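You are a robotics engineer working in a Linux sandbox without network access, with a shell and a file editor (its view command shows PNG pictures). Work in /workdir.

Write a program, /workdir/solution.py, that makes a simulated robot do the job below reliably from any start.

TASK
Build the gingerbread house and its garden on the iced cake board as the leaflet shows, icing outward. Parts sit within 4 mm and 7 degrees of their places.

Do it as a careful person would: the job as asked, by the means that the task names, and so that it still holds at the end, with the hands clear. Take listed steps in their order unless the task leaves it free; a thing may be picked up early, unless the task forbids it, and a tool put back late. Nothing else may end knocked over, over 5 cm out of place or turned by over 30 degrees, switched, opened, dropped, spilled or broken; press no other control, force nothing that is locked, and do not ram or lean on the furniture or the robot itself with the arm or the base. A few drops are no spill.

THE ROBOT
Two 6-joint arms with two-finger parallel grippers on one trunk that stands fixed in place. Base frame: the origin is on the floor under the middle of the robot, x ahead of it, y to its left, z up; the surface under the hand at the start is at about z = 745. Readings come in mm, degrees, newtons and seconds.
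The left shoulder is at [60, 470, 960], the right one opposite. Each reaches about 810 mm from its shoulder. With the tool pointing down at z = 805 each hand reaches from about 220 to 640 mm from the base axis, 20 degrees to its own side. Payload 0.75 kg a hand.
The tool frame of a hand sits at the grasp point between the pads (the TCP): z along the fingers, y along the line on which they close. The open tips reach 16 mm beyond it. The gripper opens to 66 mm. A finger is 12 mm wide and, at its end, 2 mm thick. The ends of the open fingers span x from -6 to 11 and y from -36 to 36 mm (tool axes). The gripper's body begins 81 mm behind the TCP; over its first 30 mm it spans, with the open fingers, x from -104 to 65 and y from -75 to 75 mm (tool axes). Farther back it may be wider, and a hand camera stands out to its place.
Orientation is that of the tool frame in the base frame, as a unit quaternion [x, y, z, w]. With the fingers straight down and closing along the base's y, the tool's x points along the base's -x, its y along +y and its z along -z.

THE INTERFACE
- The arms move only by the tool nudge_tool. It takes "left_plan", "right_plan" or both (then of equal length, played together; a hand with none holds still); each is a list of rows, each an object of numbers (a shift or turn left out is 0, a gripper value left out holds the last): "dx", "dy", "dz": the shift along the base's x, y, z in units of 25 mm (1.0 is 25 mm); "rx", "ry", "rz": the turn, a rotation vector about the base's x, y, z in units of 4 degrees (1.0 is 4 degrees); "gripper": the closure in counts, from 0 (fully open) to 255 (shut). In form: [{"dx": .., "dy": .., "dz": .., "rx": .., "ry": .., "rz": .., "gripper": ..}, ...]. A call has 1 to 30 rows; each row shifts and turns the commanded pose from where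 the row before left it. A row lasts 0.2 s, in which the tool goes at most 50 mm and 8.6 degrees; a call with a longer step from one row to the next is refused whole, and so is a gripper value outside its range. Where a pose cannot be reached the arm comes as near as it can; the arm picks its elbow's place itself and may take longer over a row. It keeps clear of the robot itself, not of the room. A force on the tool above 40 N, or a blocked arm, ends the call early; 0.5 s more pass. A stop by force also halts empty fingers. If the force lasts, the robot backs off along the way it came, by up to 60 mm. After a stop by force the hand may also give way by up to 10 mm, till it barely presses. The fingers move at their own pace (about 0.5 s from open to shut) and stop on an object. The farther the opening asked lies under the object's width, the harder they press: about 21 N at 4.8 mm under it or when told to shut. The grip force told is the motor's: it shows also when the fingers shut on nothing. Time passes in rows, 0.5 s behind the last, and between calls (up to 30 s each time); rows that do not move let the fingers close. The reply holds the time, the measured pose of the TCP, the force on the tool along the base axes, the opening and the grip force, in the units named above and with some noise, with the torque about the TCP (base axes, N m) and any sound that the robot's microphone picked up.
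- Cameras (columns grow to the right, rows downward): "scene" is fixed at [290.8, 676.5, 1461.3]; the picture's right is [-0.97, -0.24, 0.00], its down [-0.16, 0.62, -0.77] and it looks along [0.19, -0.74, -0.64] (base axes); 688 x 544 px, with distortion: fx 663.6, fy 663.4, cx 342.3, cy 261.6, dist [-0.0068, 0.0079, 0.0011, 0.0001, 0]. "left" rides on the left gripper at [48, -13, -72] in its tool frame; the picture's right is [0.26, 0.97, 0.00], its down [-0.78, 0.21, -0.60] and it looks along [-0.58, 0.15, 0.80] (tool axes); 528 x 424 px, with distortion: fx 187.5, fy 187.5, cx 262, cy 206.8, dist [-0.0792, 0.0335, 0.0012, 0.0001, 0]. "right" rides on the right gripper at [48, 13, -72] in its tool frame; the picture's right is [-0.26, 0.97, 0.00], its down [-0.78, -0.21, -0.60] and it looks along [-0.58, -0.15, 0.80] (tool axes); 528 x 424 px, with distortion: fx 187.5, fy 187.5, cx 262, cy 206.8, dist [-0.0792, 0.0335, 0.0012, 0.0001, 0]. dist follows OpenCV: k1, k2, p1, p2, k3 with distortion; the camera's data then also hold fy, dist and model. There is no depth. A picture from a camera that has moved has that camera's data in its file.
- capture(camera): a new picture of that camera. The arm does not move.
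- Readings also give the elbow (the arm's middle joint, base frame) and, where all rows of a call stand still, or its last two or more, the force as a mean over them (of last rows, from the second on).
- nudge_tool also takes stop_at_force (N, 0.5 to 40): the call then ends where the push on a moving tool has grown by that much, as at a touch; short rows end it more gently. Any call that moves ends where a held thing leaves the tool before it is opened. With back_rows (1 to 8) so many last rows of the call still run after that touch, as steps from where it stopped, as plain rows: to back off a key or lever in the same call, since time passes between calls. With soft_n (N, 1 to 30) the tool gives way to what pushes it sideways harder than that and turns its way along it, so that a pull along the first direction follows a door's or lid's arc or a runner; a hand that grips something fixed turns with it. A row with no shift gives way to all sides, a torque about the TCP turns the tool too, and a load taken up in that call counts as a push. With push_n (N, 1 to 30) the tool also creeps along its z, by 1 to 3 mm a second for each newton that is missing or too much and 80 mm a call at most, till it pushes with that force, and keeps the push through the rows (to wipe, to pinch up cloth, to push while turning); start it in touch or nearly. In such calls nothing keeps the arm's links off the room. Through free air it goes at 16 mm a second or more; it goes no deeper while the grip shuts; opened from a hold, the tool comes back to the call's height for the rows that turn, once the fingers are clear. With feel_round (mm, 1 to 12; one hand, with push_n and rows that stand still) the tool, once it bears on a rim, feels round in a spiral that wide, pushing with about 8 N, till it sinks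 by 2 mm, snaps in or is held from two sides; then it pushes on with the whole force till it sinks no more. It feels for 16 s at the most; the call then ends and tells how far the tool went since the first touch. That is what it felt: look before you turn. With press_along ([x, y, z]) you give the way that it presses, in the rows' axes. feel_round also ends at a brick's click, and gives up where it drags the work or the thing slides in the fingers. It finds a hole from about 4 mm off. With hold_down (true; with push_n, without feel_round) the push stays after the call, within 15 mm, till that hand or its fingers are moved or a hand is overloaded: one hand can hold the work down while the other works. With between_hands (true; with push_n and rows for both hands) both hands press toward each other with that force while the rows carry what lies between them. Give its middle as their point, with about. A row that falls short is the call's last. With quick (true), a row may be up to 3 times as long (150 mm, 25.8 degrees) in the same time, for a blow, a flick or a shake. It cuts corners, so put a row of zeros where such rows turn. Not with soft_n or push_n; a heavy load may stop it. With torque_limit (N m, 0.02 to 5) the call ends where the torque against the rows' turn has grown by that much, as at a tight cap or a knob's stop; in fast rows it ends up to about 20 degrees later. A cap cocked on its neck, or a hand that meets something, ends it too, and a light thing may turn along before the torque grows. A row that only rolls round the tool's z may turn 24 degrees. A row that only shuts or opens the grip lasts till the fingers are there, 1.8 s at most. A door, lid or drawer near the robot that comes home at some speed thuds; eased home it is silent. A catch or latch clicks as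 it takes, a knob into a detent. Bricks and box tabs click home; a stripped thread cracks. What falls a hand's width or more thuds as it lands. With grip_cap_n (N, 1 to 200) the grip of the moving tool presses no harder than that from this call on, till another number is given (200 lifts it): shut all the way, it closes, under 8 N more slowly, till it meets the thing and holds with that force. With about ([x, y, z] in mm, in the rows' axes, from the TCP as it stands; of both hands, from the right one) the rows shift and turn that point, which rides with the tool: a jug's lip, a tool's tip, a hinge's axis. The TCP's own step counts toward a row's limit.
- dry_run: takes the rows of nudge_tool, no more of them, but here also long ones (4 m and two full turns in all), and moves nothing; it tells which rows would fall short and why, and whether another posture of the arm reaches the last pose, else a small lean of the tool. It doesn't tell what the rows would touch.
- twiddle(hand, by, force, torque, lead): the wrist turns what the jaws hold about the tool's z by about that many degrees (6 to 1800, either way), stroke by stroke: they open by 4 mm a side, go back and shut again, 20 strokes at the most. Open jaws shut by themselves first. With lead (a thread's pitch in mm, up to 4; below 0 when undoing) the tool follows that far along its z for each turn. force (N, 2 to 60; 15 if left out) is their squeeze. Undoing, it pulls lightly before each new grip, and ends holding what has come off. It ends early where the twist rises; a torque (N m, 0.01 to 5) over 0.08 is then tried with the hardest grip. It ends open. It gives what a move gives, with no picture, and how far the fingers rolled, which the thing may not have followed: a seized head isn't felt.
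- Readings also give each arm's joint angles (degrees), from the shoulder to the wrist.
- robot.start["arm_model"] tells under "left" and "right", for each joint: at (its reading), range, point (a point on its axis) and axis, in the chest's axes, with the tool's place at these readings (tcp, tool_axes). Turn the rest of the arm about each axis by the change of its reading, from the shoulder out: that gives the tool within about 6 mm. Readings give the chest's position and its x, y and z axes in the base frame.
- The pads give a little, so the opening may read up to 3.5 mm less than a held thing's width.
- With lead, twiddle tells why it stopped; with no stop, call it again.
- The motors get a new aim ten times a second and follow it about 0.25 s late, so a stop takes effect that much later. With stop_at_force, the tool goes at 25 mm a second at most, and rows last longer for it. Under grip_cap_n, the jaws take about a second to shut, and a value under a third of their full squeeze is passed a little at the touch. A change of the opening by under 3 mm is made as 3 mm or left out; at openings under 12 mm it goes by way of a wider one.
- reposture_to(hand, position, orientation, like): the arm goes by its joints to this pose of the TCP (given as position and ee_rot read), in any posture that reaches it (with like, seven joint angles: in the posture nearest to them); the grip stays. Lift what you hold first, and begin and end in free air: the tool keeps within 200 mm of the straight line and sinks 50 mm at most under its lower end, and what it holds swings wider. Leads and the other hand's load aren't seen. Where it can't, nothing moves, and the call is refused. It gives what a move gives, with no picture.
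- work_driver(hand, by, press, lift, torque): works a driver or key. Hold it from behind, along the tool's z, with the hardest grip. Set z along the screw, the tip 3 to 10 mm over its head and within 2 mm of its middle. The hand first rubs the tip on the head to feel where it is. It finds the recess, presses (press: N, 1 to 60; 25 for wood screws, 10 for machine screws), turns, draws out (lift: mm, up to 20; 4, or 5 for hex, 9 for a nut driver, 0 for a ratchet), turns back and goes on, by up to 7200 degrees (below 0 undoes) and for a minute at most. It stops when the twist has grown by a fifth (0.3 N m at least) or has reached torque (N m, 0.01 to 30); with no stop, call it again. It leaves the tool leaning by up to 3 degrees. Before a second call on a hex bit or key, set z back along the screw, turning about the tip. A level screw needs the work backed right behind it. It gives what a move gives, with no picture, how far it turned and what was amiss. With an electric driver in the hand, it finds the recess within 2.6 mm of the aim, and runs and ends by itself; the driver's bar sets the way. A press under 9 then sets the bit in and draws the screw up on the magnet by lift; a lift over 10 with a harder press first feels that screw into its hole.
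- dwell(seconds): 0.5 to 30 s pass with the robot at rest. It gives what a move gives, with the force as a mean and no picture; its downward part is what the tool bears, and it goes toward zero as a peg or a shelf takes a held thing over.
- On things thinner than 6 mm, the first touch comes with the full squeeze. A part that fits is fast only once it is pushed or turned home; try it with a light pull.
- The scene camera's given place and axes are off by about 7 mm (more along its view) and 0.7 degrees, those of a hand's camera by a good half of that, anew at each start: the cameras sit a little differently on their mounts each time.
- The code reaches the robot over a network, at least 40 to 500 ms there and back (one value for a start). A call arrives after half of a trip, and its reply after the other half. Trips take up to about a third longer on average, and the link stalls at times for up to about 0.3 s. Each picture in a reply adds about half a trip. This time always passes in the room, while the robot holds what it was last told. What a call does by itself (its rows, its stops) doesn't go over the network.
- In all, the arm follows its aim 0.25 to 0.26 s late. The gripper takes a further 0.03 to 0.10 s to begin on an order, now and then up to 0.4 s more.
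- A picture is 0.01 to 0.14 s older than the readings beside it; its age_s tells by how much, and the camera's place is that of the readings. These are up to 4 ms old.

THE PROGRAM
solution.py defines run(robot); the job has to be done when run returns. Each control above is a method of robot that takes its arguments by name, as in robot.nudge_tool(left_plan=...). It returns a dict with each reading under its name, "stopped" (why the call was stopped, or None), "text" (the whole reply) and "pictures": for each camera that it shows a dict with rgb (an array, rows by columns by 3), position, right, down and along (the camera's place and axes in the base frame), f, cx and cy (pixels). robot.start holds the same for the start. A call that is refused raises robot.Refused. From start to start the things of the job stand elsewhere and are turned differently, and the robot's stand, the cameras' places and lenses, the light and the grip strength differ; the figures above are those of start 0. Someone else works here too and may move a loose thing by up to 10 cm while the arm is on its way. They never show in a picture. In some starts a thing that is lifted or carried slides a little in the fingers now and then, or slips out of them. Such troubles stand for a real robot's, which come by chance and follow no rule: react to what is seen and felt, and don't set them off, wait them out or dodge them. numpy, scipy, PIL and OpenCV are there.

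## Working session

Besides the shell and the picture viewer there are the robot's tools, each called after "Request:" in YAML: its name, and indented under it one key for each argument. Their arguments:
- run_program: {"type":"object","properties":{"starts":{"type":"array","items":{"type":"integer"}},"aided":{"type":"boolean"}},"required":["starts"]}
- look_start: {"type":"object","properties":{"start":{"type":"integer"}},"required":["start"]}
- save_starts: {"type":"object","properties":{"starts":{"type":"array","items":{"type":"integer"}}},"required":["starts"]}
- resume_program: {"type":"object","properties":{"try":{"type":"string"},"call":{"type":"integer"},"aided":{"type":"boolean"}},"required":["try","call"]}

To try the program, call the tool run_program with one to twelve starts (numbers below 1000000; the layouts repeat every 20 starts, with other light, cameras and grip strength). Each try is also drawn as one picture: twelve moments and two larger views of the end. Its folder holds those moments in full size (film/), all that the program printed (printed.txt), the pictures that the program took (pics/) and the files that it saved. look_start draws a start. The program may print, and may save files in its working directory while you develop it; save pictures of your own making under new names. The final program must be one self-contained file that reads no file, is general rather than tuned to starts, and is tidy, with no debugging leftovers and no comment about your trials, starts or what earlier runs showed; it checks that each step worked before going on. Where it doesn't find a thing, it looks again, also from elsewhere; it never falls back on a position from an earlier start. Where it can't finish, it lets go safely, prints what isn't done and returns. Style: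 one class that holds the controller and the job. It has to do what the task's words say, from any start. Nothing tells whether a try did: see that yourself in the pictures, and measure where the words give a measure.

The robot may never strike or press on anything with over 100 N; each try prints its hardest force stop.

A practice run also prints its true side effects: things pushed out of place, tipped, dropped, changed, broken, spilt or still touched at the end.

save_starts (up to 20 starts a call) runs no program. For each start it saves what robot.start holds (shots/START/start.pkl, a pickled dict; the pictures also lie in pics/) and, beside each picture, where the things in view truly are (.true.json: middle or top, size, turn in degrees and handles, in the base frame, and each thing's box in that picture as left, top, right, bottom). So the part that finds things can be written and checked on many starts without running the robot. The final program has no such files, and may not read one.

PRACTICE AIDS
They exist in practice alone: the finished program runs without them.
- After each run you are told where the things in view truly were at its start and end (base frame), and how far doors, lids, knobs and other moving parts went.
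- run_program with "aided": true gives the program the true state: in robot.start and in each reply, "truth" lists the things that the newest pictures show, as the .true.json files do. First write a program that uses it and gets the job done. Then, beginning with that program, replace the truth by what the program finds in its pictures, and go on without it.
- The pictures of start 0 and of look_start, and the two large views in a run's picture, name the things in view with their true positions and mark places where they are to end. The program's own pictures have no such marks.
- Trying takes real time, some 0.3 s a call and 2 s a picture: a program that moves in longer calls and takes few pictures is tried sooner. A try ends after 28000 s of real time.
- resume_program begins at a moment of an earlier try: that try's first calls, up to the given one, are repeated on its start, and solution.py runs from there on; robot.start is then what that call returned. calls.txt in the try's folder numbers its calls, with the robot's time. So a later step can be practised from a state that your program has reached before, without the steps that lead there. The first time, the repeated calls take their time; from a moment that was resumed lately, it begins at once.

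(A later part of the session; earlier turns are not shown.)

```bash
cd /workdir && cat src/g_robot.py
```

```text
# ---------------------------------------------------------------- the controller and the job

class Setback(Exception):
    """A step did not work out; the job goes on from what is then seen and held."""


def read_angles(hand, reply):
    """An arm's joint angles, refined by the finer readings of its tool's and its elbow's places."""
    q = np.delete(reply[hand + "_joint angles"], 2) * JOINT_SIGN[hand] * DEG
    T, points, axes = chain(hand, q)
    fine = 0.04 * DEG
    J = np.r_[np.cross(axes, T[:3, 3] - points).T / 0.05, np.cross(axes, points[2] - points).T * [1, 1, 0, 0, 0, 0] / 0.1,
              axes.T / fine, np.eye(6) / fine]
    turn = rotvec(Rotation.from_quat(reply[hand + "_ee_rot"]).as_matrix() @ T[:3, :3].T)
    miss = np.r_[(reply[hand + "_position"] - T[:3, 3]) / 0.05, (reply[hand + "_elbow"] - points[2]) / 0.1, turn / fine, np.zeros(6)]
    return q + np.linalg.lstsq(J, miss, rcond=None)[0]


PATIENCE = 14  # how many tries in a row may bring no part into its place
SCATTER = np.mgrid[-6:6.1:0.6, -6:6.1:0.6].reshape(2, -1).T  # where a place may truly be, from where it is seen
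STIFFNESS = 1000.0 * np.array([43, 265, 227, 25, 37, 10])  # of the joints, in N mm per radian
AIM_NOISE = six(0.5, 0.17)
BAND_DOUBT = DEG * np.array([0.03, 0.1, 0.12, 0.1, 0.12, 0.08, 0.02, 0.07, 0.06, 0.05, 0.06, 0.05])


def friction_band(arm, q):
    """By how much the joints stand beyond their aims: in the middle, and how far friction keeps them off it."""
    load = levers(arm.hand, q)
    middle = np.array([0, -0.15, 0.26, 0, 0.07, 0]) + load * [0, 1.67, 0, 2.3, 3, 0]
    half = np.array([0.17, 0.36, 0.38, 0.25, 0.25, 0.22]) + np.abs(load) * [0, 0.85, 0, 0, 0, 0]
    return middle * DEG + arm.band[:6], np.maximum(half * DEG + arm.band[6:], 0.03 * DEG)


def tool_jacobian(hand, q):
    """How the tool is nudged by each joint."""
    T, points, axes = chain(hand, q)
    return adjoint(inv(T)) @ np.c_[np.cross(points, axes), axes].T


def yielding(arm, point, force):
    """By how much the joints give way as the hand presses on a point with a force."""
    _, points, axes = chain(arm.hand, arm.q)
    return np.cross(axes, point - points) @ force / STIFFNESS


def joint_scatter(arm):
    """The covariance of the motors' aims."""
    A = np.linalg.inv(tool_jacobian(arm.hand, arm.q)) * AIM_NOISE
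    return A @ A.T + np.eye(6) * (0.03 * DEG) ** 2


def learn_band(arm, miss, sense):
    """Corrects the friction band by what the joints that slid in that sense missed; what was learnt elsewhere fades."""
    keep, arm.band_at = np.exp(-np.linalg.norm(arm.q - arm.band_at) / (30 * DEG)), arm.q
    arm.band, P = arm.band * keep, arm.band_P * keep ** 2 + np.diag(BAND_DOUBT ** 2) * (1.01 - keep ** 2)
    slid = sense != 0
    H = np.c_[np.eye(6), -np.diag(sense)][slid]
    gain = P @ H.T @ np.linalg.inv(H @ P @ H.T + joint_scatter(arm)[slid][:, slid])
    arm.band, arm.band_P = arm.band + gain @ np.clip(miss[slid], -0.6 * DEG, 0.6 * DEG), P - gain @ H @ P


def gauge(tool, points, way=Z):
    """Turns a nudge of the tool into the errors that count: those of points that ride with it, less so along way."""
    across = (np.eye(3) - 0.65 * np.outer(way, way)) @ tool[:3, :3] / np.sqrt(len(points))
    return np.vstack([across @ adjoint(pose(-p))[:3] for p in points] + [np.eye(6)[3:] * 22])


def fine_step(arm, T, W):
    """The joint steps toward pose T, of only those joints that do more good than their scatter does harm."""
    A, error, scatter = W @ tool_jacobian(arm.hand, arm.q), W @ offset(world(arm.tool), T), joint_scatter(arm)
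    steps = []
    for used in list(itertools.product((0, 1), repeat=6))[1:]:
        B = A * used
        step = np.linalg.solve(B.T @ B + np.eye(6) * 25, B.T @ error)
        steps.append((np.sum(np.square(error - B @ step)) + np.trace(B @ scatter @ B.T), step))
    return min(steps, key=lambda pair: pair[0])[1]


class Builder:
    def __init__(self, robot):
        self.robot, self.rng, self.belief = robot, np.random.default_rng(0), new_belief()
        self.arms, self.bodies, self.orders, self.studies, self.reply = {}, [], {}, {}, robot.start
        self.front, self.homes, self.board_goal, self.board_moves, self.prepared, self.inspected = 300, [], None, 3, False, False
        self.overseer = new_frame(self.belief, camera_pose(robot.start["pictures"]["scene"]), six([6, 6, 12], 0.6))
        for hand in HANDS:
            view, q = make_view(robot.start["pictures"][hand]), read_angles(hand, robot.start)
            mount = inv(forward(hand, q)) @ view.T
            arm = self.arms[hand] = new_arm(self.belief, hand, q, mount)
            vars(arm).update(given_mount=mount, lens=view, gap=robot.start[hand + "_finger_gap"], held=None, grasp=None, exit=None,
                             aim=None, band=np.zeros(12), band_P=np.diag(BAND_DOUBT ** 2), band_at=q)
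            view.frame = arm.camera
            fingers = [new_frame(self.belief, pose(Y * side * arm.gap / 2), six(0, 0), arm.tool, form=FINGERS[side], colour="finger")
                       for side in (-1, 1)]
            fit(self.belief, [view], fingers, list, blurs=(9, 6, 4, 2.5, 1.5))
        self.board = self.add_body("board", BOARD, "icing")
        self.add_body("leaflet", LEAFLET, "white")
        for name, (form, contents) in HOLDERS.items():
            base = self.add_body(name, form, "wood")
            for part, T in contents:
                self.add_body(part, KINDS[part].form, KINDS[part].colour, base, T)
        for name, places in STEPS:
            for _ in places[len(self.parts(name)):]:
                self.add_body(name, KINDS[name].form, KINDS[name].colour)

    def add_body(self, name, form, colour, parent=None, T=np.eye(4)):
        sigma = six([2, 0.6, 0.3], [1.5, 0.2, 0.4]) if form.slabs else six([0.5, 0.4, 1.5], [0.3, 0.5, 0])
        self.bodies.append(new_frame(self.belief, T, sigma, parent, name=name, form=form, colour=colour, kind=KINDS.get(name),
                                     known=False, last=None, haunts=[], ghosts=[], misses=0, place=None, seat=None, stopovers=0))
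        return self.bodies[-1]

    def parts(self, name):
        return [body for body in self.bodies if body.name == name]

    # ---- moving

    def other(self, arm):
        return self.arms[HANDS[arm.hand == "left"]]

    def command(self, arm, control, **arguments):
        """Calls a control that moves the arm, and notes the readings; tells whether it was accepted."""
        try:
            self.reply = control(**arguments)
        except self.robot.Refused:
            return False
        for hand, each in self.arms.items():
            set_angles(self.belief, each, read_angles(hand, self.reply))
            each.gap = self.reply[hand + "_finger_gap"]
        if self.reply["stopped"]:
            arm.aim = None
            raise Setback(f"the {arm.hand} arm was stopped: {self.reply['stopped']}")
        return True

    def take_aim(self, arm, aim):
        """Gives the motors a new aim near the present posture: by the joints, or by a row where that is refused."""
        T = forward(arm.hand, aim)
        if not self.command(arm, self.robot.reposture_to, hand=arm.hand, position=T[:3, 3].tolist(),
                            orientation=Rotation.from_matrix(T[:3, :3]).as_quat().tolist(), like=list(self.reply[arm.hand + "_joint angles"])):
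            self.send(arm, [aim, aim])
        arm.aim = aim

    def rest(self, arm):
        """Aims the motors so that the arm neither creeps nor presses."""
        aim = arm.q - friction_band(arm, arm.q)[0]
        if arm.aim is None or np.abs(aim - arm.aim).max() > 0.45 * DEG:
            self.take_aim(arm, aim)

    def send(self, arm, aims, gap=None, **more):
        """Plays joint aims as rows, one or more for each."""
        rows, T = [], forward(arm.hand, arm.q if arm.aim is None else arm.aim)
        for aim in aims:
            goal = forward(arm.hand, aim)
            step = np.r_[(goal[:3, 3] - T[:3, 3]) / 25, rotvec(goal[:3, :3] @ T[:3, :3].T) / (4 * DEG)]
            count = int(max(np.linalg.norm(step[:3]), np.linalg.norm(step[3:])) / 1.95) + 1
            rows += [dict(zip(("dx", "dy", "dz", "rx", "ry", "rz"), (step / count).tolist())) for _ in range(count)]
            T = goal
        if gap is not None:
            rows[0]["gripper"] = int(np.clip(round((65.9 - gap) / 0.2555), 0, 255)) if gap > 0 else 255
        arm.aim = aims[-1]
        for first in range(0, len(rows), 30):
            if not self.command(arm, self.robot.nudge_tool, **{arm.hand + "_plan": rows[first:first + 30]}, **more):
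                arm.aim = None
                raise Setback(f"the {arm.hand} arm refused to move")

    def set_gap(self, arm, gap, force=GRIP):
        """Opens or shuts the fingers while the arm stands still."""
        self.rest(arm)
        self.send(arm, [arm.aim] * (3 if gap else 7), gap, grip_cap_n=force)

    def inch(self, arm, T, W=None, free=True, give=0):
        """One small step toward tool pose T, aiming ahead by what friction holds back and by what the joints are to give.
        In free air it learns how much the friction is, and stops at anything in the way."""
        start, step = arm.q, fine_step(arm, T, gauge(T, [PINCH], np.zeros(3)) if W is None else W)
        if leeway(start + step).min() < -7 * DEG:
            raise Setback(f"the {arm.hand} arm does not reach")
        sense = np.sign(step) * (np.abs(step) > 0.025 * DEG)
        goal, (middle, half) = start + step * np.abs(sense), friction_band(arm, start)
        self.take_aim(arm, goal - middle + half * sense + give)
        before, wanted, now = (forward(arm.hand, q)[:3, 3] for q in (start, goal, arm.q))
        if free and (wanted - now) @ unit(wanted - before) > 10:
            self.rest(arm)
            raise Setback(f"something is in the way of the {arm.hand} hand")
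        learn_band(arm, arm.q - goal, sense * (np.abs(step) > 0.05 * DEG) * free)

    def glide(self, arm, T, pace=10.0, W=None, free=True):
        """Moves the tool straight to pose T in steps of about pace mm, the first one shorter."""
        start = world(arm.tool)
        shift, turn = apart(start, T)
        count = int((shift + 110 * turn) / pace + 1.5)
        for k in range(1, count + 1):
            self.inch(arm, between(start, T, (k - 0.6) / (count - 0.6)), W, free)

    def settle(self, arm, T, W, within, free=True):
        """Brings the tool to pose T, correcting till the gauge shows no more than that."""
        for attempt in range(7):
            if np.linalg.norm(W @ offset(world(arm.tool), T)) < within * (1 + attempt / 12):
                break
            self.glide(arm, T, W=W, free=free)

    def travel(self, arm, goal, gap=None, make_way=True):
        """Takes the arm to joint readings by a free route; the other one makes way if it has to and may."""
        other = self.other(arm)
        if make_way and slack(carried_solids(arm, goal), crowd(carried_solids(other, other.q), -np.inf), 35) < 35:
            self.retire(other)
        self.rest(arm)
        if gap is not None and gap > arm.gap + 1:
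            self.set_gap(arm, gap)
        route = find_route(arm, goal, self.obstacles(arm), self.rng)
        if route is None and make_way:
            self.retire(other)
        for keep in (16, 9, 4):
            route = route or find_route(arm, goal, self.obstacles(arm), self.rng, keep)
        if route is None:
            raise Setback(f"no free way for the {arm.hand} arm")
        aims = []
        for a, b in zip([arm.q] + route, route):
            shift, turn = apart(forward(arm.hand, a), forward(arm.hand, b))
            count = int(max(shift / 32, max(turn, np.abs(b - a).max()) / (6 * DEG))) + 2
            share = np.arange(count + 1) / count
            for q in a + np.outer(share - 0.6 * np.sin(2 * np.pi * share) / (2 * np.pi), b - a):
                middle, half = friction_band(arm, q)
                aims.append(q - middle + half * np.clip((b - a) / (0.2 * DEG), -1, 1))
        self.send(arm, aims + aims[-1:] * 2 + [goal - middle], gap)

    def retire(self, arm):
        """Draws an arm back to its own side."""
        home = DEG * np.array([30 if arm.hand == "left" else -30, -24, 112, 0, 80, np.clip(arm.q[5] / DEG, -120, 120)])
        if np.abs(arm.q - home)[:5].max() > 5 * DEG:
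            self.travel(arm, home, make_way=False)

    # ---- seeing

    def solids(self, without=()):
        return [solid(body.form, world(body), body.colour, body) for body in self.bodies
                if body.known and not any(body is left_out for left_out in without)]

    def scene(self):
        loose = self.solids([arm.held for arm in self.arms.values()])
        return loose + [part for arm in self.arms.values() for part in carried_solids(arm, arm.q)]

    def obstacles(self, arm):
        other = self.other(arm)
        return crowd(self.solids([arm.held, other.held]) + carried_solids(other, other.q) + self.unknown() + BOUNDS)

    def picture(self, arm=None):
        """A view from an arm's camera, or else from the scene camera."""
        camera = arm.hand if arm else "scene"
        view = make_view(self.robot.capture(camera=camera)["pictures"][camera])
        if arm:
            set_angles(self.belief, arm, inverse(arm.hand, view.T @ inv(arm.given_mount)))
        else:
            loosen(self.belief, self.overseer, six(0.3, 0.02))
        view.frame = arm.camera if arm else self.overseer
        view.T = world(view.frame)
        return view

    def freedom(self, body):
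        """The nudges by which a thing may have shifted unseen: in the fingers, on what bears it, or not at all in its place."""
        upright = np.abs(world(body)[2, :3]) > 0.9
        if self.holder(body):
            return (adjoint(inv(body.T) @ pose(PINCH)) * six([10, 0.3, 10], [1, 6, 1])).T
        return six(np.where(upright, 0.5, 6), np.where(upright, 4, 0.3)) * (body.place is None)

    def examine(self, view, bodies):
        """Fits bodies to a view. One whose outline is not found is sought farther round; failing that, it keeps its pose.
        Tells for each whether it was found, or None if it is out of sight."""
        verdicts, bodies, astray = {}, list(bodies), None
        for body in bodies:
            loosen(self.belief, body, self.freedom(body) * 0.04 * (body.parent is None))
        while bodies:
            kept = snapshot(self.belief)
            wide = [id(body) in (astray or ()) for body in bodies]
            for body in itertools.compress(bodies, wide):
                loosen(self.belief, body, self.freedom(body))
            groups, spare = careful_fit(self.belief, [view], bodies, self.scene), []
            for body, widely in zip(bodies, wide):
                good, sought = body.sighting = support(groups, body)
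                spare.append(good / sought - (0.65 if widely else 0.5) if sought >= 10 else -1 * widely)
                verdicts[id(body)] = None if sought < 10 and not widely else bool(spare[-1] >= 0)
            if min(spare) >= 0:
                break
            restore(self.belief, kept)
            if astray is None:
                astray = [id(body) for body, left in zip(bodies, spare) if left < 0 and self.freedom(body).any()]
                if astray:
                    continue
            del bodies[int(np.argmin(spare))]
        view.T = world(view.frame)
        return list(verdicts.values())

    def follow(self, views, part):
        """Fits a part that is being handled to several views at once. As it may have slid, it is also sought farther round and
        lower down, and taken to be there if that fits clearly better. Tells whether it was found, or None if it is out of sight."""
        kept, trials, arm = snapshot(self.belief), [], self.holder(part)
        wide, down = self.freedom(part) if arm else six(4, 4), world(arm.tool)[2, :3] * [-1, 0, -1] if arm else 0
        for slide, share in [(0, 0), (0, 1)] + [(slide, 0.3) for slide in (5, 10, 16, 23) if arm and slide < part.form.radius]:
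            restore(self.belief, kept)
            part.T = shifted(part.T, unit(down) * slide) if slide else part.T
            loosen(self.belief, part, wide * share)
            good, sought = support((fit if slide else careful_fit)(self.belief, views, [part], self.scene))
            trials.append((2 * good - sought - bool(share) * (5 + 0.03 * sought), good, sought, snapshot(self.belief)))
            if good > 0.9 * sought:
                break
        self.trials = trials
        _, good, sought, best = max(trials, key=lambda trial: trial[0])
        found = None if sought < 10 else good > 0.5 * sought
        restore(self.belief, best if found else kept)
        return found

    def look(self, arm, bodies):
        return self.examine(self.picture(arm), bodies)

    def watch(self, arm, bodies, other, points, keep_off=(), good=0.6, anew=False):
        """Takes an arm to where its camera tells best how the first body's points lie against another frame; keeps it off some solids."""
        def left_at(q):
            kept, before = snapshot(self.belief), arm.q
            set_angles(self.belief, arm, q)
            loosen(self.belief, part, self.freedom(part) * 0.25 * bool(self.holder(part)))
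            left = foreseen_doubt(self.belief, arm.lens, bodies, self.scene(), part, other, points)
            arm.q = before
            restore(self.belief, kept)
            return left

        part, things = bodies[0], crowd(self.obstacles(arm).solids + list(keep_off))
        target = apply(world(part), np.mean(points, 0))
        choices = [(left_at(arm.q) / good + 10 * anew, arm.q)] if slack(carried_solids(arm, arm.q), things, 20) >= 20 else []
        if not choices or choices[0][0] > 1:
            sides = [unit(world(arm.camera)[:3, 3] - target) * anew]
            for q, cost, side in itertools.islice((each for each in viewpoints(arm, target, self.rng) if max(sides @ each[2]) < 0.95), 160):
                if slack(carried_solids(arm, q), things, 28) >= 28:
                    choices.append((left_at(q) / good + 0.05 * cost, q))
                    sides.append(side)
                if len(choices) > 18:
                    break
        if not choices:
            raise Setback(f"no place for the {arm.hand} camera")
        q = min(choices, key=lambda choice: choice[0])[1]
        if q is not arm.q:
            self.travel(arm, q, make_way=False)

    def overlook(self, points, weight):
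        """A view from where a hand's camera has the most of some weighted points in sight, and how well it shows each."""
        best, most = None, -np.inf
        for arm in [arm for arm in self.arms.values() if not arm.held] or self.arms.values():
            things = crowd(self.solids([arm.held]) + self.unknown() + BOUNDS)
            for target in self.rng.choice(points, 4, p=weight / weight.sum()):
                free = ((q, cost) for q, cost, _ in viewpoints(arm, target, self.rng, 170, 420, 500)
                        if slack(carried_solids(arm, q), things, 28) >= 28)
                for q, cost in itertools.islice(free, 0, 24, 3):
                    arm.lens.T = forward(arm.hand, true_angles(arm, q)) @ arm.camera.T
                    seen = clearness(arm.lens, carried_solids(arm, q) + self.solids([arm.held]), points)
                    merit = seen @ weight / weight.sum() - 0.02 * cost
                    if merit > most:
                        best, most = (arm, q, seen), merit
        if best is None:
            raise Setback("no place to look from")
        arm, q, seen = best
        self.travel(arm, q)
        return self.picture(arm), seen

    def unknown(self):
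        """The room that missing boards and racks may take up with what they bear."""
        lost = [body for body in self.bodies if not body.known and not body.kind]
        if any(body.last is None for body in lost):
            return UNKNOWN
        return [solid(member.form, world(member)) for body in lost for member in self.family(body)]

    # ---- finding

    def family(self, body):
        return [body] + [other for other in self.bodies if other.parent is body]

    def lose(self, body):
        """Notes that a thing, with all that it bears, is not where it was believed to be."""
        if self.holder(body):
            self.holder(body).held = None
        else:
            body.haunts = [(body.parent, body.T)]
        hang(self.belief, body, None)
        body.last, body.place = world(body)[:3, 3], None
        for member in self.family(body):
            member.known = False

    def level(self, places):
        """The height of what bears things at some places."""
        z = np.full(len(places), TABLE)
        for s in self.solids():
            if s.form is BOARD or s.form is CANDY_BOARD:
                p, top = apply(inv(s.T), lifted(places[:, :2], 0)), s.form.slabs[0].box[1]
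                z[np.all(np.abs(p[:, :2]) < top[:2], 1)] = s.T[2, 3] + top[2]
        return z

    def try_pose(self, view, body, parent, T):
        """Fits a missing thing to a view from pose T on, which changes the belief.
        Tells how many points of its outline were found and were looked for, and what share of it is in sight."""
        upright, members = np.abs(T[2, :3]) > 0.9, self.family(body)
        set_frame(self.belief, body, T, six(2.5, 2.5) if parent else six(np.where(upright, 1.2, 40), np.where(upright, 20, 0.3)), parent)
        groups = fit(self.belief, [view], members, self.scene, (8, 5, 4, 2.5))
        good, sought = support(groups)
        if body.form is LOLLIPOP and groups:
            stem = groups[0].good[groups[0].colours == "white"]
            good = min(good, int(sought * stem.sum() / max(len(stem), 12) * 1.3))
        points = self.rng.choice(np.concatenate([apply(world(member), member.form.balls[:, :3]) for member in members]), 100)
        others = [s for s in self.scene() if not any(s.body is member for member in members)]
        return good, sought, np.mean(in_sight(view, others, points))

    def candidates(self, view, body, reach):
        """The poses on the table, within reach of its last place, in which a missing thing has the right colours in a view."""
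        known = explained(view, self.scene() + [solid(NEAR_BEADS, world(self.board), "pink")] * self.board.known)
        area = np.array(PART_AREA if body.kind else LEAFLET_AREA if body.form is LEAFLET else HOLDER_AREA)
        if body.last is not None:
            area[:, :2] = np.clip(body.last[:2] + np.array([[-reach], [reach]]), *PART_AREA[:, :2])
        found = []
        for rest in lying_poses(body.form):
            probe = make_probe([solid(member.form, rest if member is body else rest @ member.T) for member in self.family(body)], self.rng)
            ring = ring_round(body.form, rest, self.rng) if body.kind else None
            found += [(score, flat(*place, self.level(place[None])[0]) @ rest)
                      for place, score in spot(view, probe, ring, known, self.level, area, self.rng)]
        found = sorted((pair for pair in found if all(apart(pair[1], T)[0] > 40 for T in body.ghosts)), key=lambda pair: -pair[0])
        return [T for score, T in found[:8 if body.form is LEAFLET else 4] if score > max(0.12, found[0][0] / 2)]

    def seek(self, view, body, enough, reach):
        """Looks for a missing thing in a view, of whose outline enough has to be found; else gives places where it may be."""
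        trials, leads, best, most = body.haunts + [(None, T) for T in self.candidates(view, body, reach)], [], None, 0
        for member in self.family(body):
            member.known = True
        for parent, T in trials:
            for turn in (0, np.pi) if body.name in HOLDERS else (0,):
                kept = snapshot(self.belief)
                good, sought, shown = self.try_pose(view, body, parent, T @ flat(0, 0, turn, 0))
                if good >= max(enough * sought, 9 if body.kind else 60) and shown > 0.6 and 2 * good - sought > most:
                    best, most = snapshot(self.belief), 2 * good - sought
                promising = good >= max(0.5 * sought, 5 if body.kind else 30)
                leads += [world(body)[:3, 3]] * promising
                restore(self.belief, kept)
                if not promising:
                    break
        if best:
            restore(self.belief, best)
        for member in self.family(body):
            member.known = best is not None
        view.T = world(view.frame)
        return [] if best else leads

    def hunt(self, bodies):
        """Looks for missing things, by turns from the scene camera and from ever new places of the hands."""
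        def near(places, reach):
            return np.any([np.linalg.norm((points - place)[:, :2], axis=1) < reach for place in places] or [False], 0)

        points = lifted(np.mgrid[250:780:35, -600:440:35].reshape(2, -1).T, TABLE + 15)
        unseen, leads = 1.0 + 20 * near([body.last for body in bodies if body.last is not None], 130) + 0 * points[:, 0], []
        for look in range(24):
            if all(body.known for body in bodies):
                return
            if look == 1:
                for arm in self.arms.values():
                    self.retire(arm)
            if look and look % 2 == 0:
                view, seen = self.overlook(points, unseen * (1 + 25 * near(leads, 40 if bodies[0].kind else 110)))
                unseen *= 1 - 0.85 * seen
            else:
                view = self.picture()
            self.examine(view, [s.body for s in self.solids() if not self.holder(s.body)])
            for body in bodies:
                if not body.known:
                    body.ghosts = body.ghosts if look < 14 else []
                    leads += self.seek(view, body, (0.9 if body.form is LEAFLET else 0.78) - 0.007 * look, 125 + 2 * look ** 2)
        raise Setback(" and ".join(body.name for body in bodies if not body.known) + " not found")

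    def find_missing(self):
        """Finds the big things first, and the red gumdrop last, when no lollipop can be taken for it."""
        lost = [body for body in self.bodies if not body.known and body.parent is None]
        for rank in range(3):
            self.hunt([body for body in lost if bool(body.kind) + (body.name == "red gumdrop") == rank])
```

```bash
cd /workdir && sed -n 1,270p src/h_job.py
```

```text
    # ---- handling

    def holder(self, part):
        return next((arm for arm in self.arms.values() if arm.held is part), None)

    def company(self, part, reach):
        """The part and the things near it."""
        middle = apply(world(part), part.form.middle)
        return [part] + [body for body in self.bodies if body.known and body is not part and body.form is not LEAFLET
                         and not self.holder(body) and box_distance(body.form.box, apply(inv(world(body)), middle)) < reach]

    def confirm(self, arm, part):
        """Looks at a part and its neighbours; one that is not seen where it was is missing."""
        if self.holder(part):
            if self.check_hold(self.holder(part), helpers=[arm]) is False:
                raise Setback(f"the {part.name} is not seen in the fingers")
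            return
        bodies = self.company(part, 40)
        verdicts = self.look(arm, bodies)
        if verdicts[0] is False:
            self.lose(next((body for body, found in zip(bodies, verdicts) if body is part.parent and found is False), part))
            raise Setback(f"the {part.name} is not where it was")

    def leave(self, arm):
        """Takes the hand out of a tight spot by the way that it came."""
        exit_, arm.exit = arm.exit, None
        if exit_ is not None:
            self.glide(arm, exit_, free=not arm.held)
            self.rest(arm)

    def let_go(self, arm):
        arm.held = None
        self.set_gap(arm, arm.grasp.width + PLAY)
        arm.exit = backed(world(arm.tool), arm.grasp.depth + 16)
        self.leave(arm)

    def grips(self, arm):
        return max(arm.grasp.width - 5, 1.5) < arm.gap < arm.grasp.width + 3

    def reach_for(self, arm, part, option, grip, press=0.0):
        """Brings the open fingers round a part, by sight, and shuts them on it."""
        def tool(back):
            return backed(world(part) @ option.G, back)

        pinch, standoff = [apply(option.G, PINCH)], option.depth + 14
        if doubt(self.belief, part, arm.tool, pinch) > 3:
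            self.watch(arm, self.company(part, 40), arm.tool, pinch, good=1.5)
            self.confirm(arm, part)
        self.travel(arm, angles_for(arm, tool(standoff + 6)), option.width + PLAY, self.holder(part) is None)
        self.confirm(arm, part)
        arm.grasp, arm.exit, W = option, tool(standoff + 6), gauge(tool(0), [PINCH])
        self.settle(arm, tool(standoff), W, 1.8)
        self.glide(arm, tool(0))
        self.settle(arm, tool(0), W, 1.1)
        if press:
            self.inch(arm, shifted(tool(0), -Z * press), W, free=False)
        self.set_gap(arm, 0, grip)
        if not self.grips(arm):
            self.let_go(arm)
            raise Setback(f"the fingers missed the {part.name}")

    def take_over(self, arm, part):
        """Notes that a part now rides with the arm, centred and squared up by its fingers."""
        H = inv(world(arm.tool)) @ world(part)
        by_faces = part.form.slabs and abs(H[1, 1]) > 0.7
        if by_faces:
            H = pose(PINCH) @ pose(R=rot(np.cross(H[:3, 1], Y) * np.sign(H[1, 1]))) @ pose(-PINCH) @ H
        middle = apply(H, part.kind.centre if part.form is LOLLIPOP else apply(inv(H), PINCH) * (X + Z if by_faces else Z))
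        if not self.holder(part):
            part.haunts = [(part.parent, part.T)]
        set_frame(self.belief, part, shifted(H, -Y * middle[1]), six(1.0, 1.5), arm.tool)
        arm.held = part

    def check_hold(self, arm, bodies=(), helpers=()):
        """Sees how the part lies in the fingers now, and where some other things are; tells whether the part was found."""
        if not self.grips(arm):
            raise Setback(f"the {arm.held.name} has slipped out")
        loosen(self.belief, arm.held, six(0.6, 0.8))
        views = [self.picture(camera) for camera in (*helpers, arm, None)]
        for view in views:
            self.examine(view, bodies)
        return self.follow(views, arm.held)

    def pick(self, part, option):
        arm = self.arms[option.hand]
        part.misses += 1
        if part.misses > 3:
            self.lose(part)
            part.ghosts, part.haunts, part.misses = part.ghosts + [world(part)], [], 0
            raise Setback(f"that was not the {part.name}")
        self.reach_for(arm, part, option, part.kind.grip)
        self.take_over(arm, part)
        part.misses = 0
        start, arm.exit = world(part), shifted(world(arm.tool), option.way * option.rise)
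        self.leave(arm)
        self.check_hold(arm, self.company(part, 80)[1:])
        short = option.rise - (world(part) - start)[:3, 3] @ option.way
        if short > 8:
            self.glide(arm, shifted(world(arm.tool), option.way * short), free=False)

    def hand_over(self, part, option):
        giver, taker = self.holder(part), self.arms[option.hand]
        self.travel(giver, angles_for(giver, option.meeting @ inv(part.T)))
        self.check_hold(giver)
        self.reach_for(taker, part, option, part.kind.grip)
        self.take_over(taker, part)
        taker.exit = None
        self.let_go(giver)
        self.check_hold(taker, helpers=[giver])

    def set_down(self, part, option):
        """Lays a part down for the time being."""
        arm = self.holder(part)
        self.travel(arm, angles_for(arm, shifted(option.T, Z * 34) @ inv(part.T)))
        self.check_hold(arm, self.company(part, 120)[1:])
        arm.exit = world(arm.tool)
        self.glide(arm, shifted(option.T, Z * 4) @ inv(part.T))
        self.inch(arm, shifted(option.T, -Z) @ inv(part.T), free=False)
        hang(self.belief, part, None)
        loosen(self.belief, part, six(2, 4))
        self.let_go(arm)

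    def standing(self, part, seat):
        """How high a part's keys stand above a seat on the board, how far aside (in the seat's axes), and its angle to the seat."""
        D = inv(world(self.board) @ seat) @ world(part)
        D = min((D @ turn for turn in symmetries(part.kind)), key=lambda T: -np.trace(T))
        off, way = apply(D, part.kind.keys) - part.kind.keys, part.kind.way
        angle = np.linalg.norm(rotvec(D[:3, :3])) if part.form.slabs else np.arccos(min(D[2, 2], 1))
        return Record(height=np.mean(off @ way), top=np.max(off @ way), aside=off.mean(0) * (way == 0), angle=angle)

    def sits(self, part, seat, drop=0):
        stands = self.standing(part, seat)
        return -4 < stands.top - drop < 2.8 and np.linalg.norm(stands.aside) < (3 if part.form is STICK else 5) and stands.angle < 6 * DEG

    def over_seat(self, part, height, aside=0):
        """The tool's pose that holds a part at a height above its seat."""
        return world(self.board) @ part.seat @ pose(part.kind.way * height + aside) @ inv(part.T)

    def sight(self, part, base):
        """Sees anew, by all cameras, how a part stands to the board and to the parts in their places; tells whether it was found."""
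        for body in base[1:]:
            if body.place is not None:
                set_frame(self.belief, body, body.place, six(0.7, 0.4), self.board)
        loosen(self.belief, part, six(0.7, 1.0))
        loosen(self.belief, self.board, six([0.8, 0.8, 0.2], [0.05, 0.05, 0.4]))
        views = [self.picture(camera) for camera in (*self.arms.values(), None)]
        boards = [self.examine(view, base)[0] for view in views]
        if False in boards and True not in boards:
            self.lose(self.board)
            raise Setback("the board is not where it was")
        return self.follow(views, part)

    def sight_well(self, arm, part, base, anew):
        """Has the other hand's camera watch a part that the arm holds over its seat, from elsewhere if it sees too little."""
        way_in = [s for rise in (0, part.kind.clear) for s in hand_solids(arm.hand, self.over_seat(part, rise), 30)]
        for again in range(3):
            self.watch(self.other(arm), [part] + base, self.board, part.kind.keys, way_in, anew=anew or again > 0)
            if self.sight(part, base) and doubt(self.belief, part, self.board, part.kind.keys) < 1.1 + 0.5 * again:
                break

    def lower(self, part, stop, aside, W):
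        """Takes a part down to a height; where it is held back, it is pushed straight along its way. Tells whether it got there."""
        arm, kind, force = self.holder(part), part.kind, 0
        way = (world(self.board) @ part.seat)[:3, :3] @ kind.way
        while (before := self.standing(part, part.seat).height) > stop + 1:
            step = 1.5 if force else min(max(before - stop, 3), 8 if kind.engage + 8 < before < kind.clear - 5 else 4.5)
            give = yielding(arm, apply(world(part), kind.keys.mean(0)), -way * force)
            self.inch(arm, self.over_seat(part, before - step, aside), W, False, give)
            stands = self.standing(part, part.seat)
            if before - stands.height > 1.3:
                aside, force = stands.aside if force else aside, 0
            elif force >= kind.push or stands.height < 1.5:
                return False
            else:
                force += 2.5
        return True

    def put(self, part, option):
        """Lowers a part into its place under the eyes of all cameras, and lets it go there.
        Where it does not go in, it is tried wherever the place is then most likely to be."""
        arm, kind, part.seat = self.holder(part), part.kind, option.seat
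        spotter, way = self.other(arm), (world(self.board) @ part.seat)[:3, :3] @ kind.way
        self.travel(arm, angles_for(arm, self.over_seat(part, kind.clear + 22)))
        base = [self.board] + [body for body in self.company(part, kind.clear + 90)[1:] if body.parent is self.board]
        arm.exit, part.haunts = world(arm.tool), [(self.board, part.seat)]
        self.check_hold(arm, base)
        guesses, down = SCATTER @ np.eye(3)[kind.way == 0], False
        for attempt in range(18):
            self.rest(arm)
            if not self.grips(arm):
                raise Setback(f"the {part.name} has slipped out")
            if attempt % 6 == 0:
                loosen(self.belief, part, self.freedom(part) * 0.15)
                self.sight_well(arm, part, base, attempt > 0)
                odds = (1 + np.sum(guesses ** 2, 1) / 4) ** -2
            else:
                self.sight(part, base)
            stands = self.standing(part, part.seat)
            if attempt and self.sits(part, part.seat, kind.drop):
                break
            hover = stands.height if attempt else kind.clear + 3
            if attempt and not down:
                hover += 4.5
                odds = odds * (1 - 0.92 * np.exp(-np.sum(((guesses - stands.aside) / kind.play) ** 4, 1)))
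                self.inch(arm, shifted(world(arm.tool), way * 5), free=False)
            chance = np.exp(-np.sum(((guesses[:, None] - guesses) / kind.play) ** 2, 2)) @ odds
            aside = guesses[np.argmax(chance)] if stands.height > kind.engage - 5 else 0
            W = gauge(world(arm.tool), apply(part.T, kind.keys), way)
            self.settle(arm, self.over_seat(part, hover, aside), W, 0.85 if hover < kind.engage + 12 else 1.2, hover > kind.clear)
            down = self.lower(part, kind.engage + 3.5 if hover > kind.engage + 12 else kind.drop or -3, aside, W)
        else:
            raise Setback(f"the {part.name} does not go in")
        if part.form is LOLLIPOP:
            self.settle(arm, self.over_seat(part, 0), gauge(world(arm.tool), [part.T[:3, 3]]), 0.8, False)
        hang(self.belief, part, self.board)
        part.T = shifted(part.T, -part.seat[:3, :3] @ kind.way * kind.drop)
        self.let_go(arm)
        self.check_seat(part, base, spotter)
        part.place = option.place

    def check_seat(self, part, base, spotter):
        """Sees that a part still sits in its seat with the hand off it; where it seems not to, looks again from elsewhere."""
        for again in range(3):
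            if again:
                self.watch(spotter, [part] + base, self.board, part.kind.keys, anew=True)
            loosen(self.belief, part, six(1.0, 1.2))
            found = self.sight(part, base)
            if found is not False and self.sits(part, part.seat):
                return
        if found is False:
            self.lose(part)
        raise Setback(f"the {part.name} does not sit in its place")

    def slide(self, body, goal):
        """Slides the empty board or a rack over the table to a pose."""
        for _ in range(4):
            start, (handle, grasps) = world(body), handle_grasps(body.form, self.rng)
            if arrived(start, goal):
                return
            end = between(start, goal, 125 / max(apart(start, goal)[0], 125))
            skew = np.abs(np.cross(grasps.lever @ start[:3, :3].T, unit(end[:3, 3] - start[:3, 3]))[:, 2])
            offers = [make_offer(arm, handle, grasps, start[None], Z, 0) for arm in self.arms.values()]
            for offer in offers:
                offer.cost = offer.cost + strain(offer.arm, end @ grasps.G) + skew / 30
            things, fixed = crowd(self.solids([body]) + BOUNDS), crowd(self.solids(self.family(body)) + BOUNDS)
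            options = [o for offer in offers for o in free_options(offer, things, 6) if slack(hand_solids(o.hand, end @ o.G, 30), fixed) > 0]
            if not options:
                raise Setback(f"no grasp slides the {body.name}")
            option = min(options, key=lambda o: o.cost)
            arm = self.arms[option.hand]
            self.reach_for(arm, body, option, 25, press=2.5)
            grasp = inv(world(body)) @ world(arm.tool)
            aim = shifted(end @ grasp, -Z * 1.5)
            self.glide(arm, aim, free=False)
            lag = (aim - world(arm.tool))[:3, 3] * (X + Y)
            self.inch(arm, shifted(aim, unit(lag) * min(np.linalg.norm(lag), 20)), free=False)
            self.rest(arm)
            moved = world(arm.tool) @ inv(grasp)
            body.T = flat(*moved[:2, 3], yaw_of(moved), start[2, 3])
            loosen(self.belief, body, six([5, 5, 0], [0, 0, 3]))
            self.let_go(arm)
            self.glide(arm, backed(world(arm.tool), 25), 15)
            self.confirm(arm, body)

    # ---- planning

    def give_offers(self, kind, grasps, T, arms=None):
        """Each arm's offer to bring a part to its seat at pose T."""
        way = T[:3, :3] @ kind.way
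```

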